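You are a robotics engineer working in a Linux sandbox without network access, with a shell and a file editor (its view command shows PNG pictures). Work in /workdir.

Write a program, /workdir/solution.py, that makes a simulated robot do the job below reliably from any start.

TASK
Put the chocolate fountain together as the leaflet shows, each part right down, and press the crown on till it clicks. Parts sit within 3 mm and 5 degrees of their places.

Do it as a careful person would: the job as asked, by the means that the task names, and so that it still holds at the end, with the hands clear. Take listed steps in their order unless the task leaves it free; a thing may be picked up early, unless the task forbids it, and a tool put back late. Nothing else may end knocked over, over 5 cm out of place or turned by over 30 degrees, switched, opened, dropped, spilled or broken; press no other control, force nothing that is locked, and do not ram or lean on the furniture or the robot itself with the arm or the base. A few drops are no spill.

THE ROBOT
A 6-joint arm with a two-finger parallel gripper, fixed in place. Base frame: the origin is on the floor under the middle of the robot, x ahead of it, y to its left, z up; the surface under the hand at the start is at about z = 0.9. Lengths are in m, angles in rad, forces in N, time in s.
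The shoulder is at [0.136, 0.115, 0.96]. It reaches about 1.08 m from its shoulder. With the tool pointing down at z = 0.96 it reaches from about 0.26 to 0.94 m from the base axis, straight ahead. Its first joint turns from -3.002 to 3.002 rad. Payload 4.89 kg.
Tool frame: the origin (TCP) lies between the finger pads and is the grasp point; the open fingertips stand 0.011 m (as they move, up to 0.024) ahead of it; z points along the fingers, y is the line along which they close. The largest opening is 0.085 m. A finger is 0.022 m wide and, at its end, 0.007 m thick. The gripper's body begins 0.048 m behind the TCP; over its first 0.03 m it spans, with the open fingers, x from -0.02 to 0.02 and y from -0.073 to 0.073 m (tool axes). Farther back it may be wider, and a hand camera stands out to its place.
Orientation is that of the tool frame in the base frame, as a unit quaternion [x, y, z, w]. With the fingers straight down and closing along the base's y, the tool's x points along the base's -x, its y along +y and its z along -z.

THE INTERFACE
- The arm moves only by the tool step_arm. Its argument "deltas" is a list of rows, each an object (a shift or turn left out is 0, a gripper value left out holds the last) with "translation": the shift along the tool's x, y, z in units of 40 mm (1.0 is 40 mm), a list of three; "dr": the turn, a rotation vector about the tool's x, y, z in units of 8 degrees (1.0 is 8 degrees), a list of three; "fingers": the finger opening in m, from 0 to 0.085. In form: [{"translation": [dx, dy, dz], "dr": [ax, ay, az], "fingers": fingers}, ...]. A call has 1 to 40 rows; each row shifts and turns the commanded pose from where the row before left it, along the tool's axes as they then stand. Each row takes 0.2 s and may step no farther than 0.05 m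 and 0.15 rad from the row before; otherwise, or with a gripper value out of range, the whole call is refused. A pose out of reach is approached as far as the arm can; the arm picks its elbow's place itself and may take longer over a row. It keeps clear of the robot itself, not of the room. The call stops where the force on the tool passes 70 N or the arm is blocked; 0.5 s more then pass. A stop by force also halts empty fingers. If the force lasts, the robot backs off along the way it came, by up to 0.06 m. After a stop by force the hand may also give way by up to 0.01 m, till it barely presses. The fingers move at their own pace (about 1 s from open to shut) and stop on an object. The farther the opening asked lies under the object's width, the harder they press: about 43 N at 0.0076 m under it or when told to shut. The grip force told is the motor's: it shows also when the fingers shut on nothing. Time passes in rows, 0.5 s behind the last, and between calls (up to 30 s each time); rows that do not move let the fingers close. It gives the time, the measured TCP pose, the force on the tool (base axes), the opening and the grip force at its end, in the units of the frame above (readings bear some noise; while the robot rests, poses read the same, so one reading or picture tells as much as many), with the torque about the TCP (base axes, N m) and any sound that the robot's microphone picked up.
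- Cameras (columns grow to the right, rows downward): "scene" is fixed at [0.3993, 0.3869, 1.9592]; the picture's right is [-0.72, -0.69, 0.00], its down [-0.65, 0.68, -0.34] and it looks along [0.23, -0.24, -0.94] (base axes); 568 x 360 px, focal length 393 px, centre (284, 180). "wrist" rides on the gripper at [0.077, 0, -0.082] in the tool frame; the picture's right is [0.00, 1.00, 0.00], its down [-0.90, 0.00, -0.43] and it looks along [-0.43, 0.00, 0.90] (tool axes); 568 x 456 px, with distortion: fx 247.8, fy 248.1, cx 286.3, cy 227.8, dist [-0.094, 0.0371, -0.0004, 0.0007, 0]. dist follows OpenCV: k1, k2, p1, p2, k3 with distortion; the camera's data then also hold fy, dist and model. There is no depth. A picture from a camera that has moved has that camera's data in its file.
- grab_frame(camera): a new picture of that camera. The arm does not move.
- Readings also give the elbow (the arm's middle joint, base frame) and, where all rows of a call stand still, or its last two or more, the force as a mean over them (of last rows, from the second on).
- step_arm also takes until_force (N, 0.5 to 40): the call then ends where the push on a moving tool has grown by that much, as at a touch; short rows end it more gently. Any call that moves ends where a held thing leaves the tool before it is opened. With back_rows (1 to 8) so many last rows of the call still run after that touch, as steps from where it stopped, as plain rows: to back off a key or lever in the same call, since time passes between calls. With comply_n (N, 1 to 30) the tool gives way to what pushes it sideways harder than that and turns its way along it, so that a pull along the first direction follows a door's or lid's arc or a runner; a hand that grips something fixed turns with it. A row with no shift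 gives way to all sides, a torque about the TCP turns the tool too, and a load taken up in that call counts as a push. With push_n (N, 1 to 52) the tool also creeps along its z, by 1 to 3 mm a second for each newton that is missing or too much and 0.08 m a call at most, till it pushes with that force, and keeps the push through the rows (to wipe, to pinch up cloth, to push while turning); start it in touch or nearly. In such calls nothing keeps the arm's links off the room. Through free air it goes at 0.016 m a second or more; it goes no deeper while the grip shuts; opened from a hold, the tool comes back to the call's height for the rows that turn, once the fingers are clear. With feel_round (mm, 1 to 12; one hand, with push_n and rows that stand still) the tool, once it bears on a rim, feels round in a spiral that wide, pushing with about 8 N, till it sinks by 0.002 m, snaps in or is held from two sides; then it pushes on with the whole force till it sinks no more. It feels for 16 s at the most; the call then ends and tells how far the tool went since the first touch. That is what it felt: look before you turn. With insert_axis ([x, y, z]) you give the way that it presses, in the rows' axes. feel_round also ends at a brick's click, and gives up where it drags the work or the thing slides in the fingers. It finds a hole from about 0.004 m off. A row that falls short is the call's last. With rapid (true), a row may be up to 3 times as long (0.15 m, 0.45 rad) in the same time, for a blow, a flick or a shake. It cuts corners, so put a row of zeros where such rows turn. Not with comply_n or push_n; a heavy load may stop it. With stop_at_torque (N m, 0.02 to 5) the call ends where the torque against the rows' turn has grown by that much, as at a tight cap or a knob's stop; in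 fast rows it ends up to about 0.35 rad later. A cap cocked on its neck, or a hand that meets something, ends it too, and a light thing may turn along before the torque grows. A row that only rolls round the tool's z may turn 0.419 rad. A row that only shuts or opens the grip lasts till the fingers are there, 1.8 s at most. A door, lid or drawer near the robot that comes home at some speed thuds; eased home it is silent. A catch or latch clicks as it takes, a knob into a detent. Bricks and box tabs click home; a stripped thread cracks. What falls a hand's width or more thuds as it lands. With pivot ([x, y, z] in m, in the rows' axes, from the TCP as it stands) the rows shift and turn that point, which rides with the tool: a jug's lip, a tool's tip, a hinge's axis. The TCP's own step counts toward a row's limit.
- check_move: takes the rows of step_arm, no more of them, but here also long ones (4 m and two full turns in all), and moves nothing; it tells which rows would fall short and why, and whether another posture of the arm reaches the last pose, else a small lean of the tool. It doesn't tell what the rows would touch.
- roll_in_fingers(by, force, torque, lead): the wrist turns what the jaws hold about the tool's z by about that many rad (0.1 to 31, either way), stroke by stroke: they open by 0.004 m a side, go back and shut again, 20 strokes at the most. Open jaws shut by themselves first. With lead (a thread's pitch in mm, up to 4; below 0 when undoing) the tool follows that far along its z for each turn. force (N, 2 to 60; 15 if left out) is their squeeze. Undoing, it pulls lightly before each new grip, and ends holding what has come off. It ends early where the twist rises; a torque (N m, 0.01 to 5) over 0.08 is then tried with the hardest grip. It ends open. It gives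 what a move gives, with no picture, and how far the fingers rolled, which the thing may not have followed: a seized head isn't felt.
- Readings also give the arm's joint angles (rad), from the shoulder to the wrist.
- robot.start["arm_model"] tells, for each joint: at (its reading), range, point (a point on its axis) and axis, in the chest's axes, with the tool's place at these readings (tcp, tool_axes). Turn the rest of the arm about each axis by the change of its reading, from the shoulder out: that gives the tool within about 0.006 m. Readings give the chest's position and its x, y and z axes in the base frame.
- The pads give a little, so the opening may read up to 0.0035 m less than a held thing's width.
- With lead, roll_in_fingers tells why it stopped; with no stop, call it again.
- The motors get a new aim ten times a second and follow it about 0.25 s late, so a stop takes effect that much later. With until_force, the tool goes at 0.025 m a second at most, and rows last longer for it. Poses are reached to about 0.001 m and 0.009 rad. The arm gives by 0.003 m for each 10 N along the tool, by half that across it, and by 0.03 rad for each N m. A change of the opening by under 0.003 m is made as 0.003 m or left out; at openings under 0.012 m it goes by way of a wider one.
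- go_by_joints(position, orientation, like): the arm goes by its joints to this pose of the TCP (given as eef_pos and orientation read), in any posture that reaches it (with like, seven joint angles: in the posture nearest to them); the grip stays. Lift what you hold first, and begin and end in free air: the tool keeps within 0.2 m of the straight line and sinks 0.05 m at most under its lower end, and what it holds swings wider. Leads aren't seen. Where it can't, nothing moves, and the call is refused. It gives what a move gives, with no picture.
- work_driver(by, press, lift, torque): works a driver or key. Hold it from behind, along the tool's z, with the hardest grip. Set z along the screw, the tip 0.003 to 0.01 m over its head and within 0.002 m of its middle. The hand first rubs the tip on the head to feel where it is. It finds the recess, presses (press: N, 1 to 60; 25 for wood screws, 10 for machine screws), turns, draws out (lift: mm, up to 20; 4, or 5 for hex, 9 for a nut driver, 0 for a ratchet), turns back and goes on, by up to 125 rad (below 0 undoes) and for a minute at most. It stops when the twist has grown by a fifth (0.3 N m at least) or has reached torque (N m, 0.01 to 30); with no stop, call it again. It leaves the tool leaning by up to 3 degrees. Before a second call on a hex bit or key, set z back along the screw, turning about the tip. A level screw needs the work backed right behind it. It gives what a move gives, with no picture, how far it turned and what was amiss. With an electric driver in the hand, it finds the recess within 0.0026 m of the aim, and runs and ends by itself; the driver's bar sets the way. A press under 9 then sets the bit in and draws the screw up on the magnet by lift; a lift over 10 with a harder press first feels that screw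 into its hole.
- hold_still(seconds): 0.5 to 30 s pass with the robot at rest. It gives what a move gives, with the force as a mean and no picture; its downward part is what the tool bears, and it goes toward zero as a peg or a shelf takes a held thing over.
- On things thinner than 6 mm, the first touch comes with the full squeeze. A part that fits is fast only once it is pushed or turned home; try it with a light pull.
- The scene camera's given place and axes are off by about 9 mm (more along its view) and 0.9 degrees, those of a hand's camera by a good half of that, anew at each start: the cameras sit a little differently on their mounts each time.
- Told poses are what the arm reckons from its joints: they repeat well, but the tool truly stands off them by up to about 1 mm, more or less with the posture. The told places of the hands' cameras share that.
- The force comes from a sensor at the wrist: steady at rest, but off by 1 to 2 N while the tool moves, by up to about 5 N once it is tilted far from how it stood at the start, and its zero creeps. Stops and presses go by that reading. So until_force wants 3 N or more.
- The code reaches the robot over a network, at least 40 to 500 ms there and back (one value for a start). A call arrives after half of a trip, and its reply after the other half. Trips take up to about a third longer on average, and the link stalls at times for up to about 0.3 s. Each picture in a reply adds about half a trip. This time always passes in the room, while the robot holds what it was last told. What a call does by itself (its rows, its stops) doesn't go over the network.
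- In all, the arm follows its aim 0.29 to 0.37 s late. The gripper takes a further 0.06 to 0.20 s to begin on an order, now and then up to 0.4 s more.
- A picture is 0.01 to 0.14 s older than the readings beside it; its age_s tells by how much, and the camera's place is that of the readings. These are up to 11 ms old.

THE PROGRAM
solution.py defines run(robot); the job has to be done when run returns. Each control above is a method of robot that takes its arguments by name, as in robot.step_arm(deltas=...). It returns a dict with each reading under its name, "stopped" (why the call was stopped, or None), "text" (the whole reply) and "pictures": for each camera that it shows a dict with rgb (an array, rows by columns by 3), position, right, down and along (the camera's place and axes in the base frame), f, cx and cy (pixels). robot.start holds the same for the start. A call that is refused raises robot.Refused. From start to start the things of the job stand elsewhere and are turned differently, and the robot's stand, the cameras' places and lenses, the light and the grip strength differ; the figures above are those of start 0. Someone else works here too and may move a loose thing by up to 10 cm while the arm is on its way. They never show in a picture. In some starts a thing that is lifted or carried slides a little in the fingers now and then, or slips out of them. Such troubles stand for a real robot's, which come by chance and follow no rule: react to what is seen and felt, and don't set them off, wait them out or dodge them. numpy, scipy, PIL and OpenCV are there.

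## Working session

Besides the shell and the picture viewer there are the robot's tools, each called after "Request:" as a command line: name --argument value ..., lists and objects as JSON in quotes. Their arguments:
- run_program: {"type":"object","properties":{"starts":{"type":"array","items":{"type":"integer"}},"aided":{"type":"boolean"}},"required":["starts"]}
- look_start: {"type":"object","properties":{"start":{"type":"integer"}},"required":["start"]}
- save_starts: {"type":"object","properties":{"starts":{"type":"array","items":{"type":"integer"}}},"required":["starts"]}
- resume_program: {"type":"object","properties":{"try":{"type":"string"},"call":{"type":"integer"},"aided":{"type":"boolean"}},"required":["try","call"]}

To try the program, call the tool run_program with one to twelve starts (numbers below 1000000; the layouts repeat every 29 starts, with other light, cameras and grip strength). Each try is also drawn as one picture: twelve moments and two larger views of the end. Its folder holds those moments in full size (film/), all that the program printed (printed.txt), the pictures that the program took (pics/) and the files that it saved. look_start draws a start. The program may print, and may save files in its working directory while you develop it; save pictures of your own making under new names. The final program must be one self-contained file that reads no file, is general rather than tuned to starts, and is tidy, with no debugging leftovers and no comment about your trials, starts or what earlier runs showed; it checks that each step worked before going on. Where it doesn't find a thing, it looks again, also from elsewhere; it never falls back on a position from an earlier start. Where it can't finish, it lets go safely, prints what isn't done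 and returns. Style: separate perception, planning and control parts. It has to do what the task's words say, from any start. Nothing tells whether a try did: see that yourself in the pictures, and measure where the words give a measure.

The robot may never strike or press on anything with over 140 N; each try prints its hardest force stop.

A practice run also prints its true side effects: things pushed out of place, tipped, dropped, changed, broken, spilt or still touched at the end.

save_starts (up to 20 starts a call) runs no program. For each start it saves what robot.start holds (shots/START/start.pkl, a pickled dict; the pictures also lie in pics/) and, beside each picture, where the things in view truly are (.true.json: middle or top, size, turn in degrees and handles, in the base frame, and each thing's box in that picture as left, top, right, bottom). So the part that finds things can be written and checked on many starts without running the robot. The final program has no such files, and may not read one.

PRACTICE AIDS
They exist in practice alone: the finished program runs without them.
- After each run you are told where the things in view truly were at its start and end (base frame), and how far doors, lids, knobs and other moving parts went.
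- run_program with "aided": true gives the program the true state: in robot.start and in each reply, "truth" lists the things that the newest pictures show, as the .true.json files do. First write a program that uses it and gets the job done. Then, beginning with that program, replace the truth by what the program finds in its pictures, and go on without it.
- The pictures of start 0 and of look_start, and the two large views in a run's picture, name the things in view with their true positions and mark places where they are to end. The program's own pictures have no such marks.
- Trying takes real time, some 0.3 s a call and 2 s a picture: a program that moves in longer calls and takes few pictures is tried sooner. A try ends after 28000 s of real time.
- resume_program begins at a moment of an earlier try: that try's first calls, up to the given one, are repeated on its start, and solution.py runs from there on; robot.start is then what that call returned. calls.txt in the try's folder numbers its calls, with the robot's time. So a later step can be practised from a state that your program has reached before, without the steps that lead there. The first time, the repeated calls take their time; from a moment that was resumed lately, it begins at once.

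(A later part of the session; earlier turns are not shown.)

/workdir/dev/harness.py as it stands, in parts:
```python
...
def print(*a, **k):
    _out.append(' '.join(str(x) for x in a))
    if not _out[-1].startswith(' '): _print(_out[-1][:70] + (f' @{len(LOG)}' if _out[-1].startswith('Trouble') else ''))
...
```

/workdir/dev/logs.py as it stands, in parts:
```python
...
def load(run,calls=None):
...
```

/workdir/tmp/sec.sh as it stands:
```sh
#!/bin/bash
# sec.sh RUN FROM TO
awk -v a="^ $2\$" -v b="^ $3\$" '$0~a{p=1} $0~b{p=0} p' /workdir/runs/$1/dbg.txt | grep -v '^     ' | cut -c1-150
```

Request:
run_program --starts '[10,17,18,19,20,22,24,25,26,28]' --aided true

```text
start 10: the program ran to its end; ended at 701 s after 353 calls; force stops 0; side effects: none; picture: runs/014_start10/film.png
truly, at the start (base frame, m): fountain base middle [0.73, 0.16, 0.958], turned 167.0 degrees; fountain basin middle [0.86, 0.44, 0.925], turned -90.0 degrees; auger middle [0.885, 0.02, 0.984], turned -90.0 degrees; lower tower middle [0.889, 0.267, 0.953], turned 109.0 degrees; upper tower middle [0.727, 0.393, 0.957], turned 16.0 degrees; large tier middle [0.83, -0.101, 0.925], turned -33.0 degrees; medium tier middle [0.648, -0.101, 0.923], turned -2.0 degrees; small tier middle [0.715, 0.31, 0.922], turned -90.0 degrees; fountain crown middle [0.728, 0.515, 0.919], turned 175.0 degrees
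truly, at the end (base frame, m): fountain base middle [0.73, 0.16, 0.958], turned 167.0 degrees; fountain basin middle [0.73, 0.16, 0.995], turned -90.0 degrees; upper tower middle [0.73, 0.161, 1.106], turned 1.0 degrees; large tier middle [0.729, 0.161, 1.031], turned -1.0 degrees; medium tier middle [0.73, 0.16, 1.076], turned 2.0 degrees; small tier middle [0.948, 0.348, 0.922], turned -26.0 degrees; fountain crown middle [0.728, 0.515, 0.919], turned 175.0 degrees
truly, parts that move: salad spinner lid turns from 0 (shut) to 100 (open) degrees: -0 at the start, -0 to -0 on the way, -0 at the end; salad spinner crank turns from 0 (shut) to 360 (open) degrees: 0 at the start, 0 to 0 on the way, 0 at the end; spinner basket turns from 0 (shut) to 360 (open) degrees: 0 at the start, 0 to 0 on the way, 0 at the end
again: lower tower
again: large tier
[call 179 heard: thud]
Trouble: stopped in row 8: the held thing left the tool; the commanded @179
[call 209 heard: thud]
Trouble: stopped in row 7: the held thing left the tool; the commanded @209
[call 265 heard: thud]
Trouble: the small tier slipped out. @266
Trouble: the small tier lies upside down. @285
Trouble: the small tier lies upside down. @294
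Trouble: the small tier lies upside down. @303
Trouble: the small tier lies upside down. @312
Trouble: the small tier lies upside down. @321
Trouble: the small tier lies upside down. @330
Trouble: the small tier lies upside down. @339
Trouble: the small tier lies upside down. @349
Giving up: the small tier lies upside down.
Not done: set on the small tier, set on the crown, press the crown on.

start 17: the program ran to its end; ended at 584 s after 288 calls; force stops 0; side effects: none; picture: runs/014_start17/film.png
truly, at the start (base frame, m): fountain base middle [0.761, 0.218, 0.958], turned 92.0 degrees; fountain basin middle [0.855, 0.422, 0.925], turned 9.0 degrees; auger middle [0.88, -0.024, 0.984], turned -90.0 degrees; lower tower middle [0.895, 0.059, 0.953], turned 29.0 degrees; upper tower middle [0.677, 0.364, 0.957], turned -15.0 degrees; large tier middle [0.868, -0.188, 0.925], turned 150.0 degrees; medium tier middle [0.71, -0.212, 0.924], turned 85.0 degrees; small tier middle [0.896, 0.231, 0.922], turned -95.0 degrees; fountain crown middle [0.693, 0.477, 0.919], turned -104.0 degrees
truly, at the end (base frame, m): fountain base middle [0.761, 0.218, 0.958], turned 92.0 degrees; fountain basin middle [0.76, 0.218, 0.995], turned 10.0 degrees; upper tower middle [0.761, 0.217, 1.106], turned -15.0 degrees; large tier middle [0.761, 0.218, 1.031], turned -180.0 degrees; medium tier middle [0.761, 0.217, 1.076], turned 114.0 degrees; small tier middle [0.896, 0.231, 0.922], turned -95.0 degrees; fountain crown middle [0.693, 0.477, 0.919], turned -104.0 degrees
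truly, parts that move: salad spinner lid turns from 0 (shut) to 100 (open) degrees: -0 at the start, -0 to -0 on the way, -0 at the end; salad spinner crank turns from 0 (shut) to 360 (open) degrees: 0 at the start, 0 to 0 on the way, 0 at the end; spinner basket turns from 0 (shut) to 360 (open) degrees: 0 at the start, 0 to 0 on the way, 0 at the end
Trouble: stopped in row 5: the held thing left the tool; the commanded @103
Trouble: there is no room to grip the small tier. @198
Trouble: there is no room to grip the small tier. @207
Trouble: there is no room to grip the small tier. @216
Trouble: there is no room to grip the small tier. @226
Trouble: there is no room to grip the small tier. @235
Trouble: there is no room to grip the small tier. @245
Trouble: there is no room to grip the small tier. @254
Trouble: there is no room to grip the small tier. @265
Trouble: there is no room to grip the small tier. @275
Trouble: there is no room to grip the small tier. @284
Giving up: there is no room to grip the small tier.
Not done: set on the small tier, set on the crown, press the crown on.

start 18: the program ran to its end; ended at 1074 s after 453 calls; force stops 0; side effects: none; picture: runs/014_start18/film.png
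truly, at the start (base frame, m): fountain base middle [0.596, 0.231, 0.955], turned 90.0 degrees; fountain basin middle [0.797, 0.603, 0.925], turned 91.0 degrees; auger middle [0.835, 0.07, 0.984], turned -90.0 degrees; lower tower middle [0.651, 0.061, 0.953], turned 85.0 degrees; upper tower middle [0.84, 0.252, 0.957], turned 4.0 degrees; large tier middle [0.835, -0.065, 0.925], turned -90.0 degrees; medium tier middle [0.626, -0.035, 0.924], turned 87.0 degrees; small tier middle [0.773, 0.443, 0.922], turned -27.0 degrees; fountain crown middle [0.634, 0.461, 0.919], turned 133.0 degrees; pasta dough piece middle [0.72, -0.36, 0.908], turned 100.0 degrees
truly, at the end (base frame, m): fountain base middle [0.631, 0.23, 0.956], turned 90.0 degrees; fountain basin middle [0.629, 0.23, 0.993], turned 75.0 degrees; auger middle [0.624, 0.23, 1.064], turned -77.0 degrees; lower tower middle [0.627, 0.229, 1.024], turned 105.0 degrees; upper tower middle [0.84, 0.252, 0.957], turned 4.0 degrees; large tier middle [0.843, -0.111, 0.925], turned -120.0 degrees; medium tier middle [0.626, -0.035, 0.924], turned 87.0 degrees; small tier middle [0.773, 0.443, 0.922], turned -27.0 degrees; fountain crown middle [0.634, 0.461, 0.919], turned 133.0 degrees; pasta dough piece middle [0.72, -0.36, 0.908], turned 100.0 degrees
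truly, parts that move: salad spinner lid turns from 0 (shut) to 100 (open) degrees: -0 at the start, -0 to -0 on the way, -0 at the end; salad spinner crank turns from 0 (shut) to 360 (open) degrees: 0 at the start, 0 to 0 on the way, 0 at the end; spinner basket turns from 0 (shut) to 360 (open) degrees: 0 at the start, 0 to 0 on the way, 0 at the end
Trouble: the base is not where it was. @134
Trouble: the base is not where it was. @162
Trouble: the base is not where it was. @193
Trouble: the base is not where it was. @223
Trouble: the base is not where it was. @253
Trouble: the base is not where it was. @285
Trouble: the base is not where it was. @317
Trouble: the base is not where it was. @348
Trouble: the base is not where it was. @379
Trouble: the base is not where it was. @409
Trouble: the base is not where it was. @442
Giving up: the base is not where it was.
Not done: set on the large tier, set on the upper tower, set on the me

start 19: the program ran to its end; ended at 550 s after 273 calls; force stops 0; side effects: none; picture: runs/014_start19/film.png
truly, at the start (base frame, m): fountain base middle [0.805, 0.211, 0.958], turned -151.0 degrees; fountain basin middle [0.81, 0.44, 0.925], turned -90.0 degrees; auger middle [0.835, 0.02, 0.984], turned -90.0 degrees; lower tower middle [0.647, 0.007, 0.953], turned -25.0 degrees; upper tower middle [0.626, 0.467, 0.957], turned -89.0 degrees; large tier middle [0.835, -0.115, 0.925], turned -90.0 degrees; medium tier middle [0.641, -0.14, 0.924], turned 175.0 degrees; small tier middle [0.619, 0.312, 0.922], turned -138.0 degrees; fountain crown middle [0.657, 0.546, 0.919], turned 104.0 degrees; blue draining board middle [0.765, 0.17, 0.912], turned -90.0 degrees
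truly, at the end (base frame, m): fountain base middle [0.805, 0.211, 0.958], turned -151.0 degrees; fountain basin middle [0.805, 0.211, 0.995], turned -105.0 degrees; upper tower middle [0.805, 0.21, 1.106], turned -136.0 degrees; large tier middle [0.804, 0.21, 1.031], turned -66.0 degrees; medium tier middle [0.805, 0.21, 1.076], turned 133.0 degrees; small tier middle [0.804, 0.21, 1.117], turned -172.0 degrees; fountain crown middle [0.805, 0.21, 1.156], turned 64.0 degrees; blue draining board middle [0.765, 0.17, 0.912], turned -90.0 degrees
truly, parts that move: salad spinner lid turns from 0 (shut) to 100 (open) degrees: -0 at the start, -0 to -0 on the way, -0 at the end; salad spinner crank turns from 0 (shut) to 360 (open) degrees: 0 at the start, 0 to 0 on the way, 0 at the end; spinner basket turns from 0 (shut) to 360 (open) degrees: 0 at the start, 0 to 0 on the way, 0 at the end
Trouble: stopped in row 4: the held thing left the tool; the commanded @31
The fountain is put together and its crown has clicked.

start 20: the program ran to its end; ended at 571 s after 314 calls; force stops 0; side effects: none; picture: runs/014_start20/film.png
truly, at the start (base frame, m): fountain base middle [0.765, 0.258, 0.958], turned -58.0 degrees; fountain basin middle [0.761, 0.587, 0.925], turned 16.0 degrees; auger middle [0.785, 0.07, 0.984], turned -90.0 degrees; lower tower middle [0.671, 0.015, 0.953], turned -65.0 degrees; upper tower middle [0.587, 0.239, 0.957], turned -4.0 degrees; large tier middle [0.785, -0.065, 0.925], turned -90.0 degrees; medium tier middle [0.603, -0.111, 0.924], turned -41.0 degrees; small tier middle [0.591, 0.34, 0.922], turned 19.0 degrees; fountain crown middle [0.571, 0.436, 0.919], turned -11.0 degrees
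truly, at the end (base frame, m): fountain base middle [0.765, 0.258, 0.958], turned -58.0 degrees; fountain basin middle [0.765, 0.258, 0.995], turned -14.0 degrees; lower tower middle [0.765, 0.259, 1.026], turned -65.0 degrees; upper tower middle [0.765, 0.258, 1.106], turned -45.0 degrees; large tier middle [0.765, 0.259, 1.031], turned -75.0 degrees; medium tier middle [0.764, 0.259, 1.076], turned -104.0 degrees; small tier middle [0.765, 0.258, 1.117], turned -14.0 degrees; fountain crown middle [0.765, 0.258, 1.156], turned -53.0 degrees
truly, parts that move: salad spinner lid turns from 0 (shut) to 100 (open) degrees: -0 at the start, -0 to -0 on the way, -0 at the end; salad spinner crank turns from 0 (shut) to 360 (open) degrees: 0 at the start, 0 to 0 on the way, 0 at the end; spinner basket turns from 0 (shut) to 360 (open) degrees: 0 at the start, 0 to 0 on the way, 0 at the end
Trouble: stopped in row 5: the held thing left the tool; the commanded @137
Trouble: stopped in row 5: the held thing left the tool; the commanded @194
The fountain is put together and its crown has clicked.

start 22: the program ran to its end; ended at 465 s after 251 calls; force stops 0; side effects: none; picture: runs/014_start22/film.png
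truly, at the start (base frame, m): fountain base middle [0.69, 0.316, 0.958], turned 91.0 degrees; fountain basin middle [0.81, 0.54, 0.925], turned -90.0 degrees; auger middle [0.835, 0.12, 0.984], turned -90.0 degrees; lower tower middle [0.763, 0.112, 0.953], turned -120.0 degrees; upper tower middle [0.858, 0.384, 0.957], turned 36.0 degrees; large tier middle [0.835, -0.015, 0.925], turned -90.0 degrees; medium tier middle [0.626, -0.013, 0.924], turned -68.0 degrees; small tier middle [0.885, 0.293, 0.922], turned 6.0 degrees; fountain crown middle [0.612, 0.542, 0.919], turned 156.0 degrees
truly, at the end (base frame, m): fountain base middle [0.69, 0.316, 0.958], turned 91.0 degrees; fountain basin middle [0.69, 0.316, 0.995], turned -105.0 degrees; upper tower middle [0.69, 0.315, 1.106], turned 36.0 degrees; large tier middle [0.69, 0.315, 1.031], turned -60.0 degrees; medium tier middle [0.69, 0.314, 1.076], turned -114.0 degrees; small tier middle [0.69, 0.315, 1.117], turned 6.0 degrees; fountain crown middle [0.69, 0.315, 1.156], turned 143.0 degrees
truly, parts that move: salad spinner lid turns from 0 (shut) to 100 (open) degrees: -0 at the start, -0 to -0 on the way, -0 at the end; salad spinner crank turns from 0 (shut) to 360 (open) degrees: 0 at the start, 0 to 0 on the way, 0 at the end; spinner basket turns from 0 (shut) to 360 (open) degrees: 0 at the start, 0 to 0 on the way, 0 at the end
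The fountain is put together and its crown has clicked.

start 24: the program ran to its end; ended at 611 s after 268 calls; force stops 0; side effects: none; picture: runs/014_start24/film.png
truly, at the start (base frame, m): fountain base middle [0.61, 0.249, 0.958], turned 19.0 degrees; fountain basin middle [0.735, 0.636, 0.925], turned 91.0 degrees; auger middle [0.735, 0.12, 0.984], turned -90.0 degrees; lower tower middle [0.561, -0.077, 0.953], turned -84.0 degrees; upper tower middle [0.591, 0.645, 0.957], turned -26.0 degrees; large tier middle [0.704, 0.005, 0.925], turned -125.0 degrees; medium tier middle [0.513, 0.017, 0.924], turned 179.0 degrees; small tier middle [0.746, 0.435, 0.922], turned 10.0 degrees; fountain crown middle [0.512, 0.644, 0.919], turned 13.0 degrees; blue draining board middle [0.665, 0.27, 0.912], turned -90.0 degrees
truly, at the end (base frame, m): fountain base middle [0.61, 0.249, 0.958], turned 19.0 degrees; fountain basin middle [0.61, 0.249, 0.995], turned 60.0 degrees; upper tower middle [0.61, 0.248, 1.106], turned -43.0 degrees; large tier middle [0.61, 0.248, 1.031], turned -110.0 degrees; medium tier middle [0.61, 0.248, 1.076], turned 148.0 degrees; small tier middle [0.61, 0.248, 1.117], turned 9.0 degrees; fountain crown middle [0.61, 0.248, 1.156], turned -30.0 degrees; blue draining board middle [0.665, 0.27, 0.912], turned -90.0 degrees
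truly, parts that move: salad spinner lid turns from 0 (shut) to 100 (open) degrees: -0 at the start, -0 to -0 on the way, -0 at the end; salad spinner crank turns from 0 (shut) to 360 (open) degrees: 0 at the start, 0 to 0 on the way, 0 at the end; spinner basket turns from 0 (shut) to 360 (open) degrees: 0 at the start, 0 to 0 on the way, 0 at the end
Trouble: the large tier has been moved. @101
again: upper tower
The fountain is put together and its crown has clicked.

start 25: the program ran to its end; ended at 655 s after 283 calls; force stops 0; side effects: none; picture: runs/014_start25/film.png
truly, at the start (base frame, m): fountain base middle [0.772, 0.258, 0.958], turned 167.0 degrees; fountain basin middle [0.805, 0.575, 0.925], turned -2.0 degrees; auger middle [0.835, 0.12, 0.984], turned -90.0 degrees; lower tower middle [0.614, 0.23, 0.953], turned 81.0 degrees; upper tower middle [0.521, 0.517, 0.92], turned 91.0 degrees; large tier middle [0.832, 0.008, 0.925], turned 98.0 degrees; medium tier middle [0.626, 0.002, 0.924], turned -23.0 degrees; small tier middle [0.845, 0.425, 0.922], turned -85.0 degrees; fountain crown middle [0.607, 0.652, 0.916], turned 13.0 degrees
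truly, at the end (base frame, m): fountain base middle [0.772, 0.258, 0.958], turned 167.0 degrees; fountain basin middle [0.772, 0.258, 0.995], turned -32.0 degrees; lower tower middle [0.773, 0.258, 1.026], turned 80.0 degrees; upper tower middle [0.772, 0.257, 1.106], turned -152.0 degrees; large tier middle [0.773, 0.259, 1.031], turned 112.0 degrees; medium tier middle [0.772, 0.257, 1.076], turned -23.0 degrees; small tier middle [0.772, 0.258, 1.117], turned -86.0 degrees; fountain crown middle [0.772, 0.257, 1.156], turned -43.0 degrees
truly, parts that move: salad spinner lid turns from 0 (shut) to 100 (open) degrees: -0 at the start, -0 to -0 on the way, -0 at the end; salad spinner crank turns from 0 (shut) to 360 (open) degrees: 0 at the start, 0 to 0 on the way, 0 at the end; spinner basket turns from 0 (shut) to 360 (open) degrees: 0 at the start, 0 to 0 on the way, 0 at the end
[call 138 heard: thud]
Trouble: stopped in row 15: the held thing left the tool; the commande @138
The fountain is put together and its crown has clicked.

start 26: the program ran to its end; ended at 558 s after 272 calls; force stops 0; side effects: none; picture: runs/014_start26/film.png
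truly, at the start (base frame, m): fountain base middle [0.589, 0.141, 0.958], turned -119.0 degrees; fountain basin middle [0.76, 0.44, 0.925], turned -90.0 degrees; auger middle [0.785, 0.02, 0.984], turned -90.0 degrees; lower tower middle [0.801, 0.228, 0.953], turned 11.0 degrees; upper tower middle [0.614, 0.405, 0.957], turned 171.0 degrees; large tier middle [0.773, -0.194, 0.925], turned 80.0 degrees; medium tier middle [0.551, -0.151, 0.923], turned -153.0 degrees; small tier middle [0.56, 0.314, 0.922], turned 104.0 degrees; fountain crown middle [0.57, 0.501, 0.919], turned 30.0 degrees
truly, at the end (base frame, m): fountain base middle [0.589, 0.141, 0.958], turned -119.0 degrees; fountain basin middle [0.589, 0.141, 0.995], turned -105.0 degrees; auger middle [0.589, 0.141, 1.066], turned -75.0 degrees; upper tower middle [0.588, 0.141, 1.106], turned 142.0 degrees; large tier middle [0.588, 0.141, 1.031], turned 96.0 degrees; medium tier middle [0.588, 0.141, 1.076], turned 179.0 degrees; small tier middle [0.588, 0.141, 1.117], turned 87.0 degrees; fountain crown middle [0.588, 0.141, 1.156], turned 4.0 degrees
truly, parts that move: salad spinner lid turns from 0 (shut) to 100 (open) degrees: -0 at the start, -0 to -0 on the way, -0 at the end; salad spinner crank turns from 0 (shut) to 360 (open) degrees: 0 at the start, 0 to 0 on the way, 0 at the end; spinner basket turns from 0 (shut) to 360 (open) degrees: 0 at the start, 0 to 0 on the way, 0 at the end
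Trouble: the medium tier has been moved. @155
The fountain is put together and its crown has clicked.

start 28: the program ran to its end; ended at 519 s after 243 calls; force stops 0; side effects: none; picture: runs/014_start28/film.png
truly, at the start (base frame, m): fountain base middle [0.72, 0.17, 0.958], turned -90.0 degrees; fountain basin middle [0.81, 0.44, 0.925], turned -90.0 degrees; auger middle [0.835, 0.02, 0.984], turned -90.0 degrees; lower tower middle [0.873, 0.103, 0.953], turned -69.0 degrees; upper tower middle [0.861, 0.271, 0.957], turned 111.0 degrees; large tier middle [0.835, -0.115, 0.925], turned -90.0 degrees; medium tier middle [0.612, -0.128, 0.924], turned 143.0 degrees; small tier middle [0.654, 0.323, 0.922], turned 124.0 degrees; fountain crown middle [0.65, 0.555, 0.919], turned -82.0 degrees; pasta dough piece middle [0.72, -0.41, 0.908], turned 100.0 degrees
truly, at the end (base frame, m): fountain base middle [0.72, 0.17, 0.958], turned -90.0 degrees; fountain basin middle [0.72, 0.171, 0.995], turned -106.0 degrees; lower tower middle [0.72, 0.17, 1.026], turned -69.0 degrees; upper tower middle [0.72, 0.17, 1.106], turned 141.0 degrees; large tier middle [0.72, 0.17, 1.031], turned -75.0 degrees; medium tier middle [0.721, 0.17, 1.076], turned 99.0 degrees; small tier middle [0.72, 0.17, 1.117], turned 111.0 degrees; fountain crown middle [0.72, 0.17, 1.156], turned -109.0 degrees; pasta dough piece middle [0.72, -0.41, 0.908], turned 100.0 degrees
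truly, parts that move: salad spinner lid turns from 0 (shut) to 100 (open) degrees: -0 at the start, -0 to -0 on the way, -0 at the end; salad spinner crank turns from 0 (shut) to 360 (open) degrees: 0 at the start, 0 to 0 on the way, 0 at the end; spinner basket turns from 0 (shut) to 360 (open) degrees: 0 at the start, 0 to 0 on the way, 0 at the end
The fountain is put together and its crown has clicked.
```

View /workdir/runs/014_start18/film.png

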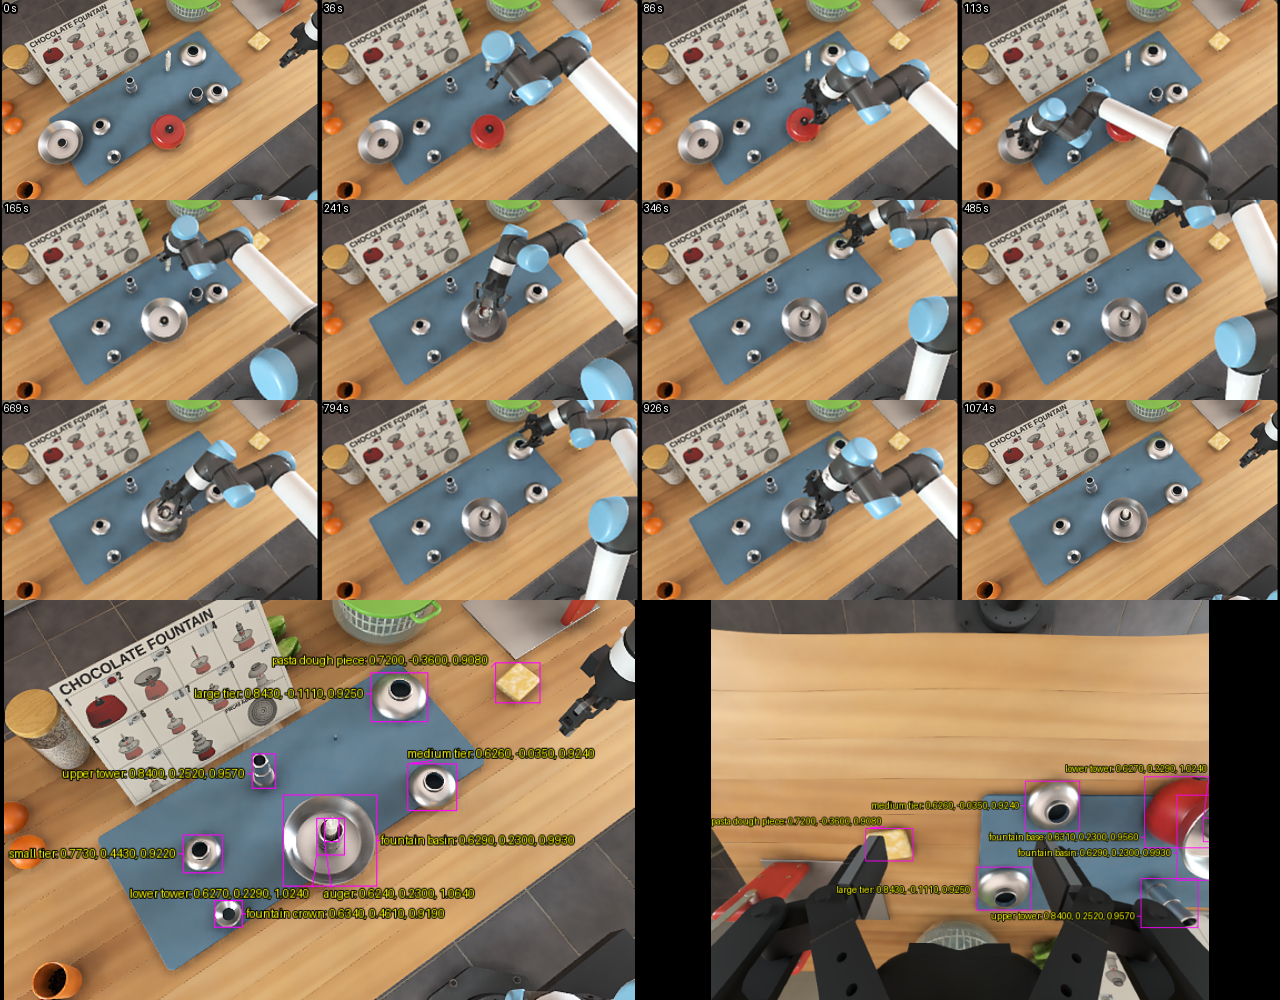

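```bash
cd /workdir && grep -v '^     ' runs/014_start18/dbg.txt | cut -c1-170 | head -110
```

```text
 base [np.float64(0.76), np.float64(0.78), np.float64(0.8), np.float64(0.73), np.float64(0.81), np.float64(0.78), 0.0, np.float64(0.8)]
 mount [ 0.6   2.77 -6.23  0.37  0.27 -0.26]
 basin
  refit base 0.83 [ 0.22  0.03 -0.63] 5.8 TRUTH [ 0.12 -0.39 -0.37] 5.8/6
  grip lean 0 z [ 0.1  -0.01 -0.99] True
  refit base 0.82 [-0.11  0.08  0.02] 5.8 TRUTH [ 0.01 -0.3  -0.34] 5.8/6
  at grip [-0.21 -0.62  0.16] [ 0.2  0.5 -0.1]
  closed 31.4 [0.31 0.65 0.1 ]
  level [0.6  0.23 0.96] -0.0061021730236892335 [0.63 0.23 0.96] 0.0318978269763108
  lower 10 lag [-0.69 -0.16] err [ 0.76  0.18 -0.42] [  0.3   0.1 -12.2]
  stack 0.66 [-1.72 -1.29] TRUTH [ 1.73 -0.27  1.88] 0.6/4
  base now 0.04803800498954081 TRUTH [ 1.9  -0.17  2.14] 0.0/4
  refit basin 0.88 [0.3  0.14 0.28] 0.2 TRUTH [ 0.26 -0.06  0.33] 0.2/0
  grip lean -40 z [ 0.17  0.62 -0.76] True
  refit basin 0.88 [-0.34 -0.62  0.03] 0.6 TRUTH [-0.08 -0.68  0.35] 0.6/0
  at grip [ 0.02 -0.21 -0.47] [ 1.1 -0.8 -0.8]
  closed 37.7 [ 1.21 -1.02 -0.52]
  held [-0.14 -0.29 -0.2 ] 0.6 0.75 0.76  open 37.7 TRUTH [-0.36 -0.53  0.75] 0.7/0 #0 @49
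  place cost 0.47 z [ 0.32  0.56 -0.77]
  held [-0.12  0.14 -0.58] 0.3 0.81 0.81  open 37.7 TRUTH [-0.62 -0.92  0.43] 0.7/1 #1 @52
  stack 0.57 [-4.38 -0.17] TRUTH [-2.48 -0.34  2.14] 0.0/4
  lower 60 lag [ 0.26 -0.85] err [ 0.57 -1.14  0.04] [ 2.1 -0.9 -2.2]
  lower 18 lag [-0.31  0.29] err [-0.66  0.74  0.63] [ 1.7 -0.3 -1.7]
  held [ 0.09 -0.19  0.11] 0.2 0.78 0.78  open 37.7 TRUTH [-0.21 -1.63 -0.23] 0.1/0 #2 @55
  lower 16 lag [ 0.35 -0.44] err [0.64 0.24 0.93] [ 1.5 -0.3 -1.8]
  lower 14 lag [-0.28 -0.68] err [-0.05 -0.19  0.54] [ 2.4 -1.1 -1.8]
  lower -8 lag [-0.24 -0.49] err [ 0.27 -0.05  9.14] [ 1.7 -1.4 -0.7]
  height 1.1 tilt 0.1
  stack 0.46 [ 0.03 -0.06] TRUTH [-2.46 -0.4   2.14] 0.1/4
  seating 0.89 [ 1.27  0.88 -1.69] 3.4 TRUTH [ 0.74 -0.47  0.42] 3.5/4 #3 @65
 auger
  refit auger 0.68 [ 0.08 -0.2   0.02] 0.3 TRUTH [-0.58 -0.65  0.  ] 0.3/0
  grip lean 15 z [ 0.26 -0.   -0.96] True
  refit auger 0.79 [-0.07  0.22  0.  ] 0.3 TRUTH [-0.66 -0.44  0.01] 0.3/0
  at grip [-0.58 -0.29  0.12] [1.7 0.3 0.8]
  closed 20.4 [1.64 0.58 0.92]
  held [-0.43 -0.24 -0.66] 0.6 0.64 0.69  open 20.4 TRUTH [-0.76 -0.5  -0.39] 0.3/0 #4 @76
  place cost 0.12 z [ 0.26  0.07 -0.96]
  held [-0.43 -0.04 -0.65] 0.6 0.71 0.74  open 20.4 TRUTH [-0.9  -0.38 -0.5 ] 0.3/0 #5 @79
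  stack 0.79 [-0.42  0.16] TRUTH [-2.88 -0.21  2.14] 0.1/4
  lower 59 lag [-0.97  0.17] err [-0.2   0.75 -0.1 ] [1.  0.1 0.8]
  lower 25 lag [-0.77 -0.58] err [-0.09 -0.03  0.18] [1.6 0.3 0.4]
  held [-0.41  0.15 -0.42] 0.9 0.72 0.74  open 20.4 TRUTH [-0.61 -0.97 -0.19] 0.4/0 #6 @82
  stack 0.79 [0.25 0.02] TRUTH [-2.72 -0.1   2.13] 0.1/4
  lower 23 lag [-0.68 -0.55] err [-0.14 -0.28 -0.03] [ 2.  -0.1  0.3]
  lower 21 lag [-0.54 -0.28] err [-0.01 -0.42  0.17] [1.3 0.3 0.1]
  lower -8 lag [-0.53  0.14] err [0.35 0.21 8.69] [1.5 0.  0.4]
  height 0.7 tilt 0.5
  stack 0.75 [-0.07  0.13] TRUTH [-2.77  0.06  2.13] 0.1/4
  seating 0.58 [ 0.64  0.32 -0.98] 4.3 TRUTH [ 3.47 -2.9   0.43] 4.4/7 #7 @93
 lower tower
  refit lower tower 0.74 [ 0.03  0.2  -0.05] 0.0 TRUTH [-0.44 -0.69 -0.04] 0.0/0
  grip lean -50 z [-0.2   0.74 -0.64] True
  refit lower tower 0.84 [ 0.19 -0.11 -0.17] 0.0 TRUTH [-0.25 -0.8  -0.22] 0.0/0
  at grip [ 0.56 -0.4  -0.08] [ 0.  -2.1 -1.6]
  closed 45.1 [-0.04 -2.03 -1.45]
  held [-0.52 -0.48  0.43] 0.3 0.7 0.72  open 45.1 TRUTH [ 0.05 -0.74  0.06] 0.2/0 #8 @104
  place cost 0.06 z [-0.38  0.67 -0.64]
  held [ 0.44 -0.64  0.22] 0.4 0.68 0.77  open 45.1 TRUTH [-0.28 -0.72  0.31] 0.5/0 #9 @106
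  stack 0.14 [-2.52  6.57] TRUTH [-4.72  6.75  2.15] 0.1/4
  lower 190 lag [ 0.39 -0.99] err [ 0.82 -0.77  0.62] [-1.1 -1.6 -2.4]
  lower 21 lag [-0.43 -0.22] err [-1.19  0.26  0.53] [-0.5 -1.7 -2.3]
  held [-0.11 -0.06  0.12] 0.4 0.61 0.63  open 45.1 TRUTH [-0.27 -1.2  -0.17] 0.2/0 #10 @109
  stack 0.57 [ 1.95 -1.97] TRUTH [-0.25 -1.79  2.15] 0.1/4
  lower 19 lag [ 0.75 -0.49] err [0.06 0.07 0.54] [-1.2 -2.4 -1.9]
  lower 17 lag [ 0.69 -0.56] err [-0.64 -0.93  0.14] [-0.5 -1.9 -2.3]
  lower -8 lag [1.33 0.38] err [-0.1   0.33  8.06] [-0.7 -1.4 -1.4]
  height 0.1 tilt 0.1
  stack 0.74 [-0.55  0.57] TRUTH [-0.8  -1.22  2.15] 0.1/4
  seating 0.71 [ 1.02 -0.23 -0.67] 4.0 TRUTH [-0.7  -0.4   0.51] 4.0/4 #11 @119
 large tier
  refit large tier 0.76 [ 0.05 -0.39 -0.05] 0.0 TRUTH [-0.18 -1.05  0.47] 0.0/0
  grip lean -45 z [-0.    0.71 -0.71] True
  refit large tier 0.81 [-0.05  0.06 -0.03] 0.0 TRUTH [-0.23 -0.98  0.44] 0.0/0
  at grip [-0.54 -0.18 -0.75] [ 1.1 -1.4 -0.2]
  closed 52.9 [ 0.97 -1.44  0.04]
  held [ 0.53 -0.29 -0.47] 1.3 0.73 0.74  open 52.9 TRUTH [ 0.56 -0.58 -0.06] 0.1/0 #12 @129
  place cost 0.16 z [-0.35  0.61 -0.7 ]
  held [ 0.8  -0.61 -0.25] 0.0 0.6 0.72  open 52.9 TRUTH [-0.2  -1.2   0.47] 0.2/0 #13 @131
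  stack 0.49 [-4.29  0.51] TRUTH [-5.09 -0.71  2.15] 0.1/4
  lower 159 lag [-0.28  0.2 ] err [ 0.65 -0.25  0.49] [-1.  -1.7 -1.1]
  lower 41 lag [-0.93  0.45] err [-0.49  0.    0.08] [-1.1 -2.2 -1.6]
  held [ 0.52  0.07 -0.25] 0.3 0.68 0.71  open 52.9 TRUTH [-0.12 -0.95 -0.14] 0.2/0 #14 @134
  stack 0.53 [-0.35 -1.55] TRUTH [-1.15 -2.78  2.15] 0.1/4
Trouble: the base is not where it was.
  held [-0.02  0.14  0.15] 0.0 0.68 0.69  open 52.9 TRUTH [-0.32 -0.95  0.36] 0.2/0 #15 @137
  park [ 0.84 -0.12  0.96] tilt 0
  held [-0.36  0.55 -0.22] 0.8 0.76 0.81  open 52.9 TRUTH [-0.95 -0.17  0.59] 0.0/0 #16 @139
  stack 0.63 [-0.15  0.09] TRUTH [-0.95 -1.13  2.15] 0.1/4
 large tier
  refit large tier 0.73 [ 0.71 -0.33 -0.53] 0.0 TRUTH [ 0.   -0.88  0.46] 0.0/0
  grip lean -45 z [ 0.35  0.61 -0.71] True
  refit large tier 0.78 [-0.09 -0.05 -0.02] 0.0 TRUTH [-0.09 -0.93  0.45] 0.0/0
  at grip [ 0.6  -0.47 -0.45] [ 1.1 -1.3  0.4]
  closed 52.9 [ 1.07 -1.4   0.57]
  held [ 0.25  0.47 -0.42] 1.0 0.75 0.76  open 52.9 TRUTH [-0.96 -1.29 -0.55] 0.1/0 #17 @157
  place cost 0.16 z [ 0.    0.7  -0.71]
  held [ 0.83 -0.4  -0.63] 0.2 0.65 0.73  open 52.9 TRUTH [-0.59 -1.16  0.27] 0.3/0 #18 @159
  stack 0.47 [-1.78 -0.65] TRUTH [-2.73 -1.79  2.15] 0.1/4
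  lower 158 lag [ 0.32 -0.62] err [-0.23 -0.78  0.9 ] [ 0.7 -1.7 -0.8]
  lower 41 lag [0.55 0.16] err [-0.27 -0.03  0.39] [ 0.2 -1.9 -1.8]
  held [-0.31 -0.03 -0.18] 0.3 0.71 0.71  open 52.9 TRUTH [ 0.01 -0.86  0.17] 0.3/0 #19 @162
  stack 0.49 [ 0.74 -1.83] TRUTH [-0.21 -2.97  2.15] 0.1/4
Trouble: the base is not where it was.
  held [-0.32 -0.13  0.  ] 0.0 0.74 0.75  open 52.9 TRUTH [-0.7  -0.32  0.99] 0.2/0 #20 @165
  park [ 0.84 -0.12  0.96] tilt 0
  held [-0.37  0.23 -0.02] 0.8 0.8 0.81  open 52.9 TRUTH [-0.06 -0.73  0.11] 0.3/0 #21 @167
  stack 0.63 [-0.04  0.14] TRUTH [-0.98 -0.99  2.15] 0.1/4
 large tier
  refit large tier 0.74 [-0.19  0.28 -1.05] 0.0 TRUTH [-0.58 -0.6   0.47] 0.0/0
```

```bash
cd /workdir && ls runs/014_start18/pics | head -40; grep -h -A3 '^  level' runs/01[1-4]_start{2,5,12,18}/dbg.txt | cut -c1-140; for s in $(seq 0 28); do python3 - <<EOF
import json,glob
t=json.load(open(sorted(glob.glob('shots/$s/pics/*scene.true.json'))[0]))
t=t if isinstance(t,list) else t.get('things',t)
for o in t:
    if o['name']=='fountain base': print($s,{k:v for k,v in o.items() if k not in('name','box','size')})
EOF
done | cut -c1-160
```

```text
000_scene.json
000_scene.png
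000_wrist.json
000_wrist.png
001_scene.json
001_scene.png
003_wrist.json
003_wrist.png
006_wrist.json
006_wrist.png
008_wrist.json
008_wrist.png
011_wrist.json
011_wrist.png
014_wrist.json
014_wrist.png
017_wrist.json
017_wrist.png
019_wrist.json
019_wrist.png
022_wrist.json
022_wrist.png
026_wrist.json
026_wrist.png
029_wrist.json
029_wrist.png
032_wrist.json
032_wrist.png
047_wrist.json
047_wrist.png
050_wrist.json
050_wrist.png
054_wrist.json
054_wrist.png
058_wrist.json
058_wrist.png
064_wrist.json
064_wrist.png
068_wrist.json
068_wrist.png
  level [0.66 0.18 0.96] 0.010820579359069743 [0.7  0.18 0.96] 0.04882057935906978
  lower 10 lag [-0.22 -1.48] err [ 0.28 -0.41 -0.34] [ -0.1  -0.2 -13. ]
  stack 0.89 [ 0.16 -0.05] TRUTH [ 1.05 -0.63  0.16] 0.3/0
  base now 0.11275272025707961 TRUTH [ 0.91 -0.67  0.53] 0.1/0
--
  level [0.61 0.28 0.96] 0.004339878936741592 [0.65 0.28 0.96] 0.04233843201318015
  lower 10 lag [0.67 0.38] err [ 0.47 -0.14  0.15] [ -0.4   0.5 -12.4]
  stack 0.87 [0.   0.07] TRUTH [ 0.02 -0.13  0.05] 0.4/0
  base now 0.06698658611801322 TRUTH [-0.05 -0.12  0.36] 0.1/0
--
  level [0.6  0.16 0.95] 0.00017979477707238956 [0.64 0.16 0.96] 0.03817979477707242
  lower 10 lag [ 0.54 -0.08] err [ 0.93  1.06 -0.19] [ -0.5   0.1 -12.4]
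  stack 0.86 [-0.48  0.33] TRUTH [-0.82  0.73  0.21] 0.2/0
  base now 0.023826770974165284 TRUTH [-0.93  0.72  0.38] 0.0/0
--
  level [0.6  0.23 0.96] -0.0061021730236892335 [0.63 0.23 0.96] 0.0318978269763108
  lower 10 lag [-0.69 -0.16] err [ 0.76  0.18 -0.42] [  0.3   0.1 -12.2]
  stack 0.66 [-1.72 -1.29] TRUTH [ 1.73 -0.27  1.88] 0.6/4
  base now 0.04803800498954081 TRUTH [ 1.9  -0.17  2.14] 0.0/4
0 {'centre': [0.659, 0.139, 0.958], 'yaw': -18.0, 'tilt': 0, 'foot_top_z': [0.908, 1.009]}
1 {'centre': [0.699, 0.154, 0.958], 'yaw': -78.0, 'tilt': 0, 'foot_top_z': [0.908, 1.009]}
2 {'centre': [0.66, 0.182, 0.956], 'yaw': -3.0, 'tilt': 5, 'foot_top_z': [0.898, 1.013]}
3 {'centre': [0.724, 0.236, 0.958], 'yaw': 82.0, 'tilt': 0, 'foot_top_z': [0.908, 1.009]}
4 {'centre': [0.713, 0.249, 0.958], 'yaw': -90.0, 'tilt': 0, 'foot_top_z': [0.908, 1.009]}
5 {'centre': [0.609, 0.281, 0.955], 'yaw': 176.0, 'tilt': 6, 'foot_top_z': [0.897, 1.013]}
6 {'centre': [0.847, 0.218, 0.958], 'yaw': -15.0, 'tilt': 0, 'foot_top_z': [0.908, 1.009]}
7 {'centre': [0.677, 0.33, 0.958], 'yaw': -110.0, 'tilt': 0, 'foot_top_z': [0.908, 1.009]}
8 {'centre': [0.758, 0.276, 0.958], 'yaw': -99.0, 'tilt': 0, 'foot_top_z': [0.908, 1.009]}
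9 {'centre': [0.669, 0.086, 0.958], 'yaw': -101.0, 'tilt': 0, 'foot_top_z': [0.908, 1.009]}
10 {'centre': [0.73, 0.16, 0.958], 'yaw': 167.0, 'tilt': 0, 'foot_top_z': [0.908, 1.009]}
11 {'centre': [0.834, 0.234, 0.958], 'yaw': -73.0, 'tilt': 0, 'foot_top_z': [0.908, 1.009]}
12 {'centre': [0.604, 0.156, 0.955], 'yaw': -80.0, 'tilt': 6, 'foot_top_z': [0.897, 1.013]}
13 {'centre': [0.698, 0.114, 0.958], 'yaw': 168.0, 'tilt': 0, 'foot_top_z': [0.908, 1.009]}
14 {'centre': [0.719, 0.058, 0.958], 'yaw': -108.0, 'tilt': 0, 'foot_top_z': [0.908, 1.009]}
15 {'centre': [0.643, 0.155, 0.958], 'yaw': -169.0, 'tilt': 0, 'foot_top_z': [0.908, 1.009]}
16 {'centre': [0.764, 0.118, 0.958], 'yaw': -91.0, 'tilt': 0, 'foot_top_z': [0.908, 1.009]}
17 {'centre': [0.761, 0.218, 0.958], 'yaw': 92.0, 'tilt': 0, 'foot_top_z': [0.908, 1.009]}
18 {'centre': [0.596, 0.231, 0.955], 'yaw': 90.0, 'tilt': 6, 'foot_top_z': [0.898, 1.012]}
19 {'centre': [0.805, 0.211, 0.958], 'yaw': -151.0, 'tilt': 0, 'foot_top_z': [0.908, 1.009]}
20 {'centre': [0.765, 0.258, 0.958], 'yaw': -58.0, 'tilt': 0, 'foot_top_z': [0.908, 1.009]}
21 {'centre': [0.726, 0.23, 0.958], 'yaw': 130.0, 'tilt': 0, 'foot_top_z': [0.908, 1.009]}
22 {'centre': [0.69, 0.316, 0.958], 'yaw': 91.0, 'tilt': 0, 'foot_top_z': [0.908, 1.009]}
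23 {'centre': [0.77, 0.22, 0.958], 'yaw': -90.0, 'tilt': 0, 'foot_top_z': [0.908, 1.009]}
24 {'centre': [0.61, 0.249, 0.958], 'yaw': 19.0, 'tilt': 0, 'foot_top_z': [0.908, 1.009]}
25 {'centre': [0.772, 0.258, 0.958], 'yaw': 167.0, 'tilt': 0, 'foot_top_z': [0.908, 1.009]}
26 {'centre': [0.589, 0.141, 0.958], 'yaw': -119.0, 'tilt': 0, 'foot_top_z': [0.908, 1.009]}
27 {'centre': [0.849, 0.216, 0.958], 'yaw': 149.0, 'tilt': 0, 'foot_top_z': [0.908, 1.009]}
28 {'centre': [0.72, 0.17, 0.958], 'yaw': -90.0, 'tilt': 0, 'foot_top_z': [0.908, 1.009]}
```

```bash
cd /workdir && tmp/sec.sh 014_start10 "small tier" "crown" | head -40; grep -A6 -B3 'again' runs/014_start10/dbg.txt | cut -c1-150 | head -40; sed -n 258,270p runs/014_start10/calls.txt | cut -c1-200
```

```text
 small tier
  refit small tier 0.66 [-0.2   0.13  0.1 ] 0.0 TRUTH [0.6  0.02 0.47] 0.0/0
  grip lean -45 z [ 0.68 -0.18 -0.71] True
  refit small tier 0.79 [-0.45 -0.2  -0.1 ] 0.0 TRUTH [ 0.15 -0.18  0.37] 0.0/0
  at grip [-0.48  1.    0.14] [-0.6  0.   0.7]
  closed 37.2 [-0.61 -0.15  0.89]
  held [-1.17  0.39  0.94] 0.6 0.76 0.81  open 37.2 TRUTH [ 0.38  0.29 -0.13] 0.2/0 #34 @261
  place cost 0.11 z [ 0.61 -0.35 -0.71]
  held [-2.38  0.04  2.07] 1.4 0.66 0.83  open 37.2 TRUTH [-0.39 -0.76 -0.58] 1.4/2 #35 @263
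  stack 0.56 [0.53 0.79] TRUTH [2.44 0.53 0.45] 0.1/0
  lower 78 lag [-0.43  0.25] err [-0.02 -0.6  -0.24] [-0.1 -0.3  0.3]
 [call 265 stopped: stopped in row 2: the held thing left the tool; the commanded pose is ]
[call 265 heard: thud]
  lower 42 lag [-0.41  0.84] err [ 0.22  0.9  16.68] [-0.1  0.1  0.7]
Trouble: the small tier slipped out.
  stack 0.82 [-0.64 -0.82] TRUTH [ 1.8  -0.29  0.45] 0.1/0
  seating 0.25 [7.14 9.99 1.2 ] 33.4 TRUTH [-214.57 -184.28  193.27] 33.5/180 #36 @273
 search ['small tier']
 small tier
  refit small tier 0.81 [ 1.56 -0.34 -2.7 ] 178.7 TRUTH [ 3.4  -0.92 -3.16] 178.7/180
Trouble: the small tier lies upside down.
  stack 0.82 [0.01 0.11] TRUTH [ 1.81 -0.18  0.45] 0.1/0
 small tier
  refit small tier 0.79 [ 0.87  0.47 -1.01] 179.0 TRUTH [ 4.27 -0.45 -4.16] 179.0/180
Trouble: the small tier lies upside down.
  stack 0.82 [0.02 0.01] TRUTH [ 1.83 -0.17  0.45] 0.1/0
 small tier
  refit small tier 0.78 [ 0.47  0.14 -0.27] 179.2 TRUTH [ 4.74 -0.31 -4.44] 179.2/180
Trouble: the small tier lies upside down.
  stack 0.82 [-0.01 -0.09] TRUTH [ 1.82 -0.26  0.45] 0.1/0
 small tier
  refit small tier 0.79 [ 0.15  0.   -0.08] 179.3 TRUTH [ 4.89 -0.31 -4.52] 179.3/180
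Trouble: the small tier lies upside down.
  stack 0.83 [-0.11  0.03] TRUTH [ 1.71 -0.23  0.45] 0.1/0
 small tier
  refit small tier 0.79 [-0.   -0.06 -0.42] 179.4 TRUTH [ 4.88 -0.37 -4.94] 179.4/180
Trouble: the small tier lies upside down.
  stack 0.83 [ 0.02 -0.04] TRUTH [ 1.73 -0.27  0.45] 0.1/0
 small tier
  refit small tier 0.79 [ 0.25  0.64 -0.11] 179.1 TRUTH [ 5.13  0.28 -5.05] 179.1/180
  lower 21 lag [-0.   0.4] err [-0.39  0.28  0.67] [-1.9 -0.2 -0.1]
  held [-1.68  0.28  2.05] 3.3 0.37 0.72 SLID open 44.5 TRUTH [ 1.06 -0.36 -0.18] 3.2/3 #10 @87
  stack 0.67 [ 0.75 -1.6 ] TRUTH [ 2.06 -1.47  0.45] 0.1/0
again: lower tower
  place cost 0.1 z [ 0.    0.73 -0.69]
  held [-2.37  0.19  1.55] 1.5 0.42 0.61  open 44.5 TRUTH [ 0.77 -0.32  0.3 ] 1.5/1 #11 @91
  stack 0.58 [0.05 1.25] TRUTH [ 2.11 -0.22  0.45] 0.1/0
  lower 187 lag [ 0.24 -0.15] err [-0.41  0.3  -0.1 ] [-1.5 -0.1 -0.3]
  lower 21 lag [ 0.65 -0.45] err [0.79 0.43 0.2 ] [-1.6 -0.3  0.1]
  held [-0.15 -0.2   0.03] 0.1 0.74 0.73  open 44.5 TRUTH [ 1.03 -1.01 -0.19] 0.3/0 #12 @94
--
  height 3.7 tilt 0.2
  held [-1.95 -0.29  1.73] 0.4 0.64 0.85  open 51.2 TRUTH [ 1.4  -1.12  1.59] 0.3/0 #18 @125
  height 3.3 tilt 0.2
again: large tier
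  place cost 0.07 z [-0.19  0.74 -0.65]
  held [-1.42 -0.09  1.44] 0.4 0.74 0.83  open 51.2 TRUTH [ 1.14 -1.11 -0.54] 0.5/1 #19 @128
  stack 0.68 [0.01 0.35] TRUTH [ 2.25 -0.35  0.45] 0.1/0
  lower 155 lag [-0.56  0.83] err [ 0.19 -0.17 -0.07] [-1.1 -0.7 -0.4]
  lower 41 lag [-0.75  0.99] err [-0.11  0.61  0.37] [-1.1 -0.4 -0.1]
  held [-0.37  0.13  0.62] 0.3 0.77 0.8  open 51.2 TRUTH [ 0.84 -0.39 -0.32] 0.1/0 #20 @131
258 510.3 s step_arm
259 511.8 s step_arm
260 513.6 s step_arm
261 513.6 s grab_frame
262 519.6 s step_arm
263 519.7 s grab_frame
264 521.5 s step_arm
265 522.8 s step_arm
266 522.9 s grab_frame
267 524.5 s hold_still
268 526.6 s step_arm
269 528.8 s step_arm
270 533.4 s step_arm
```

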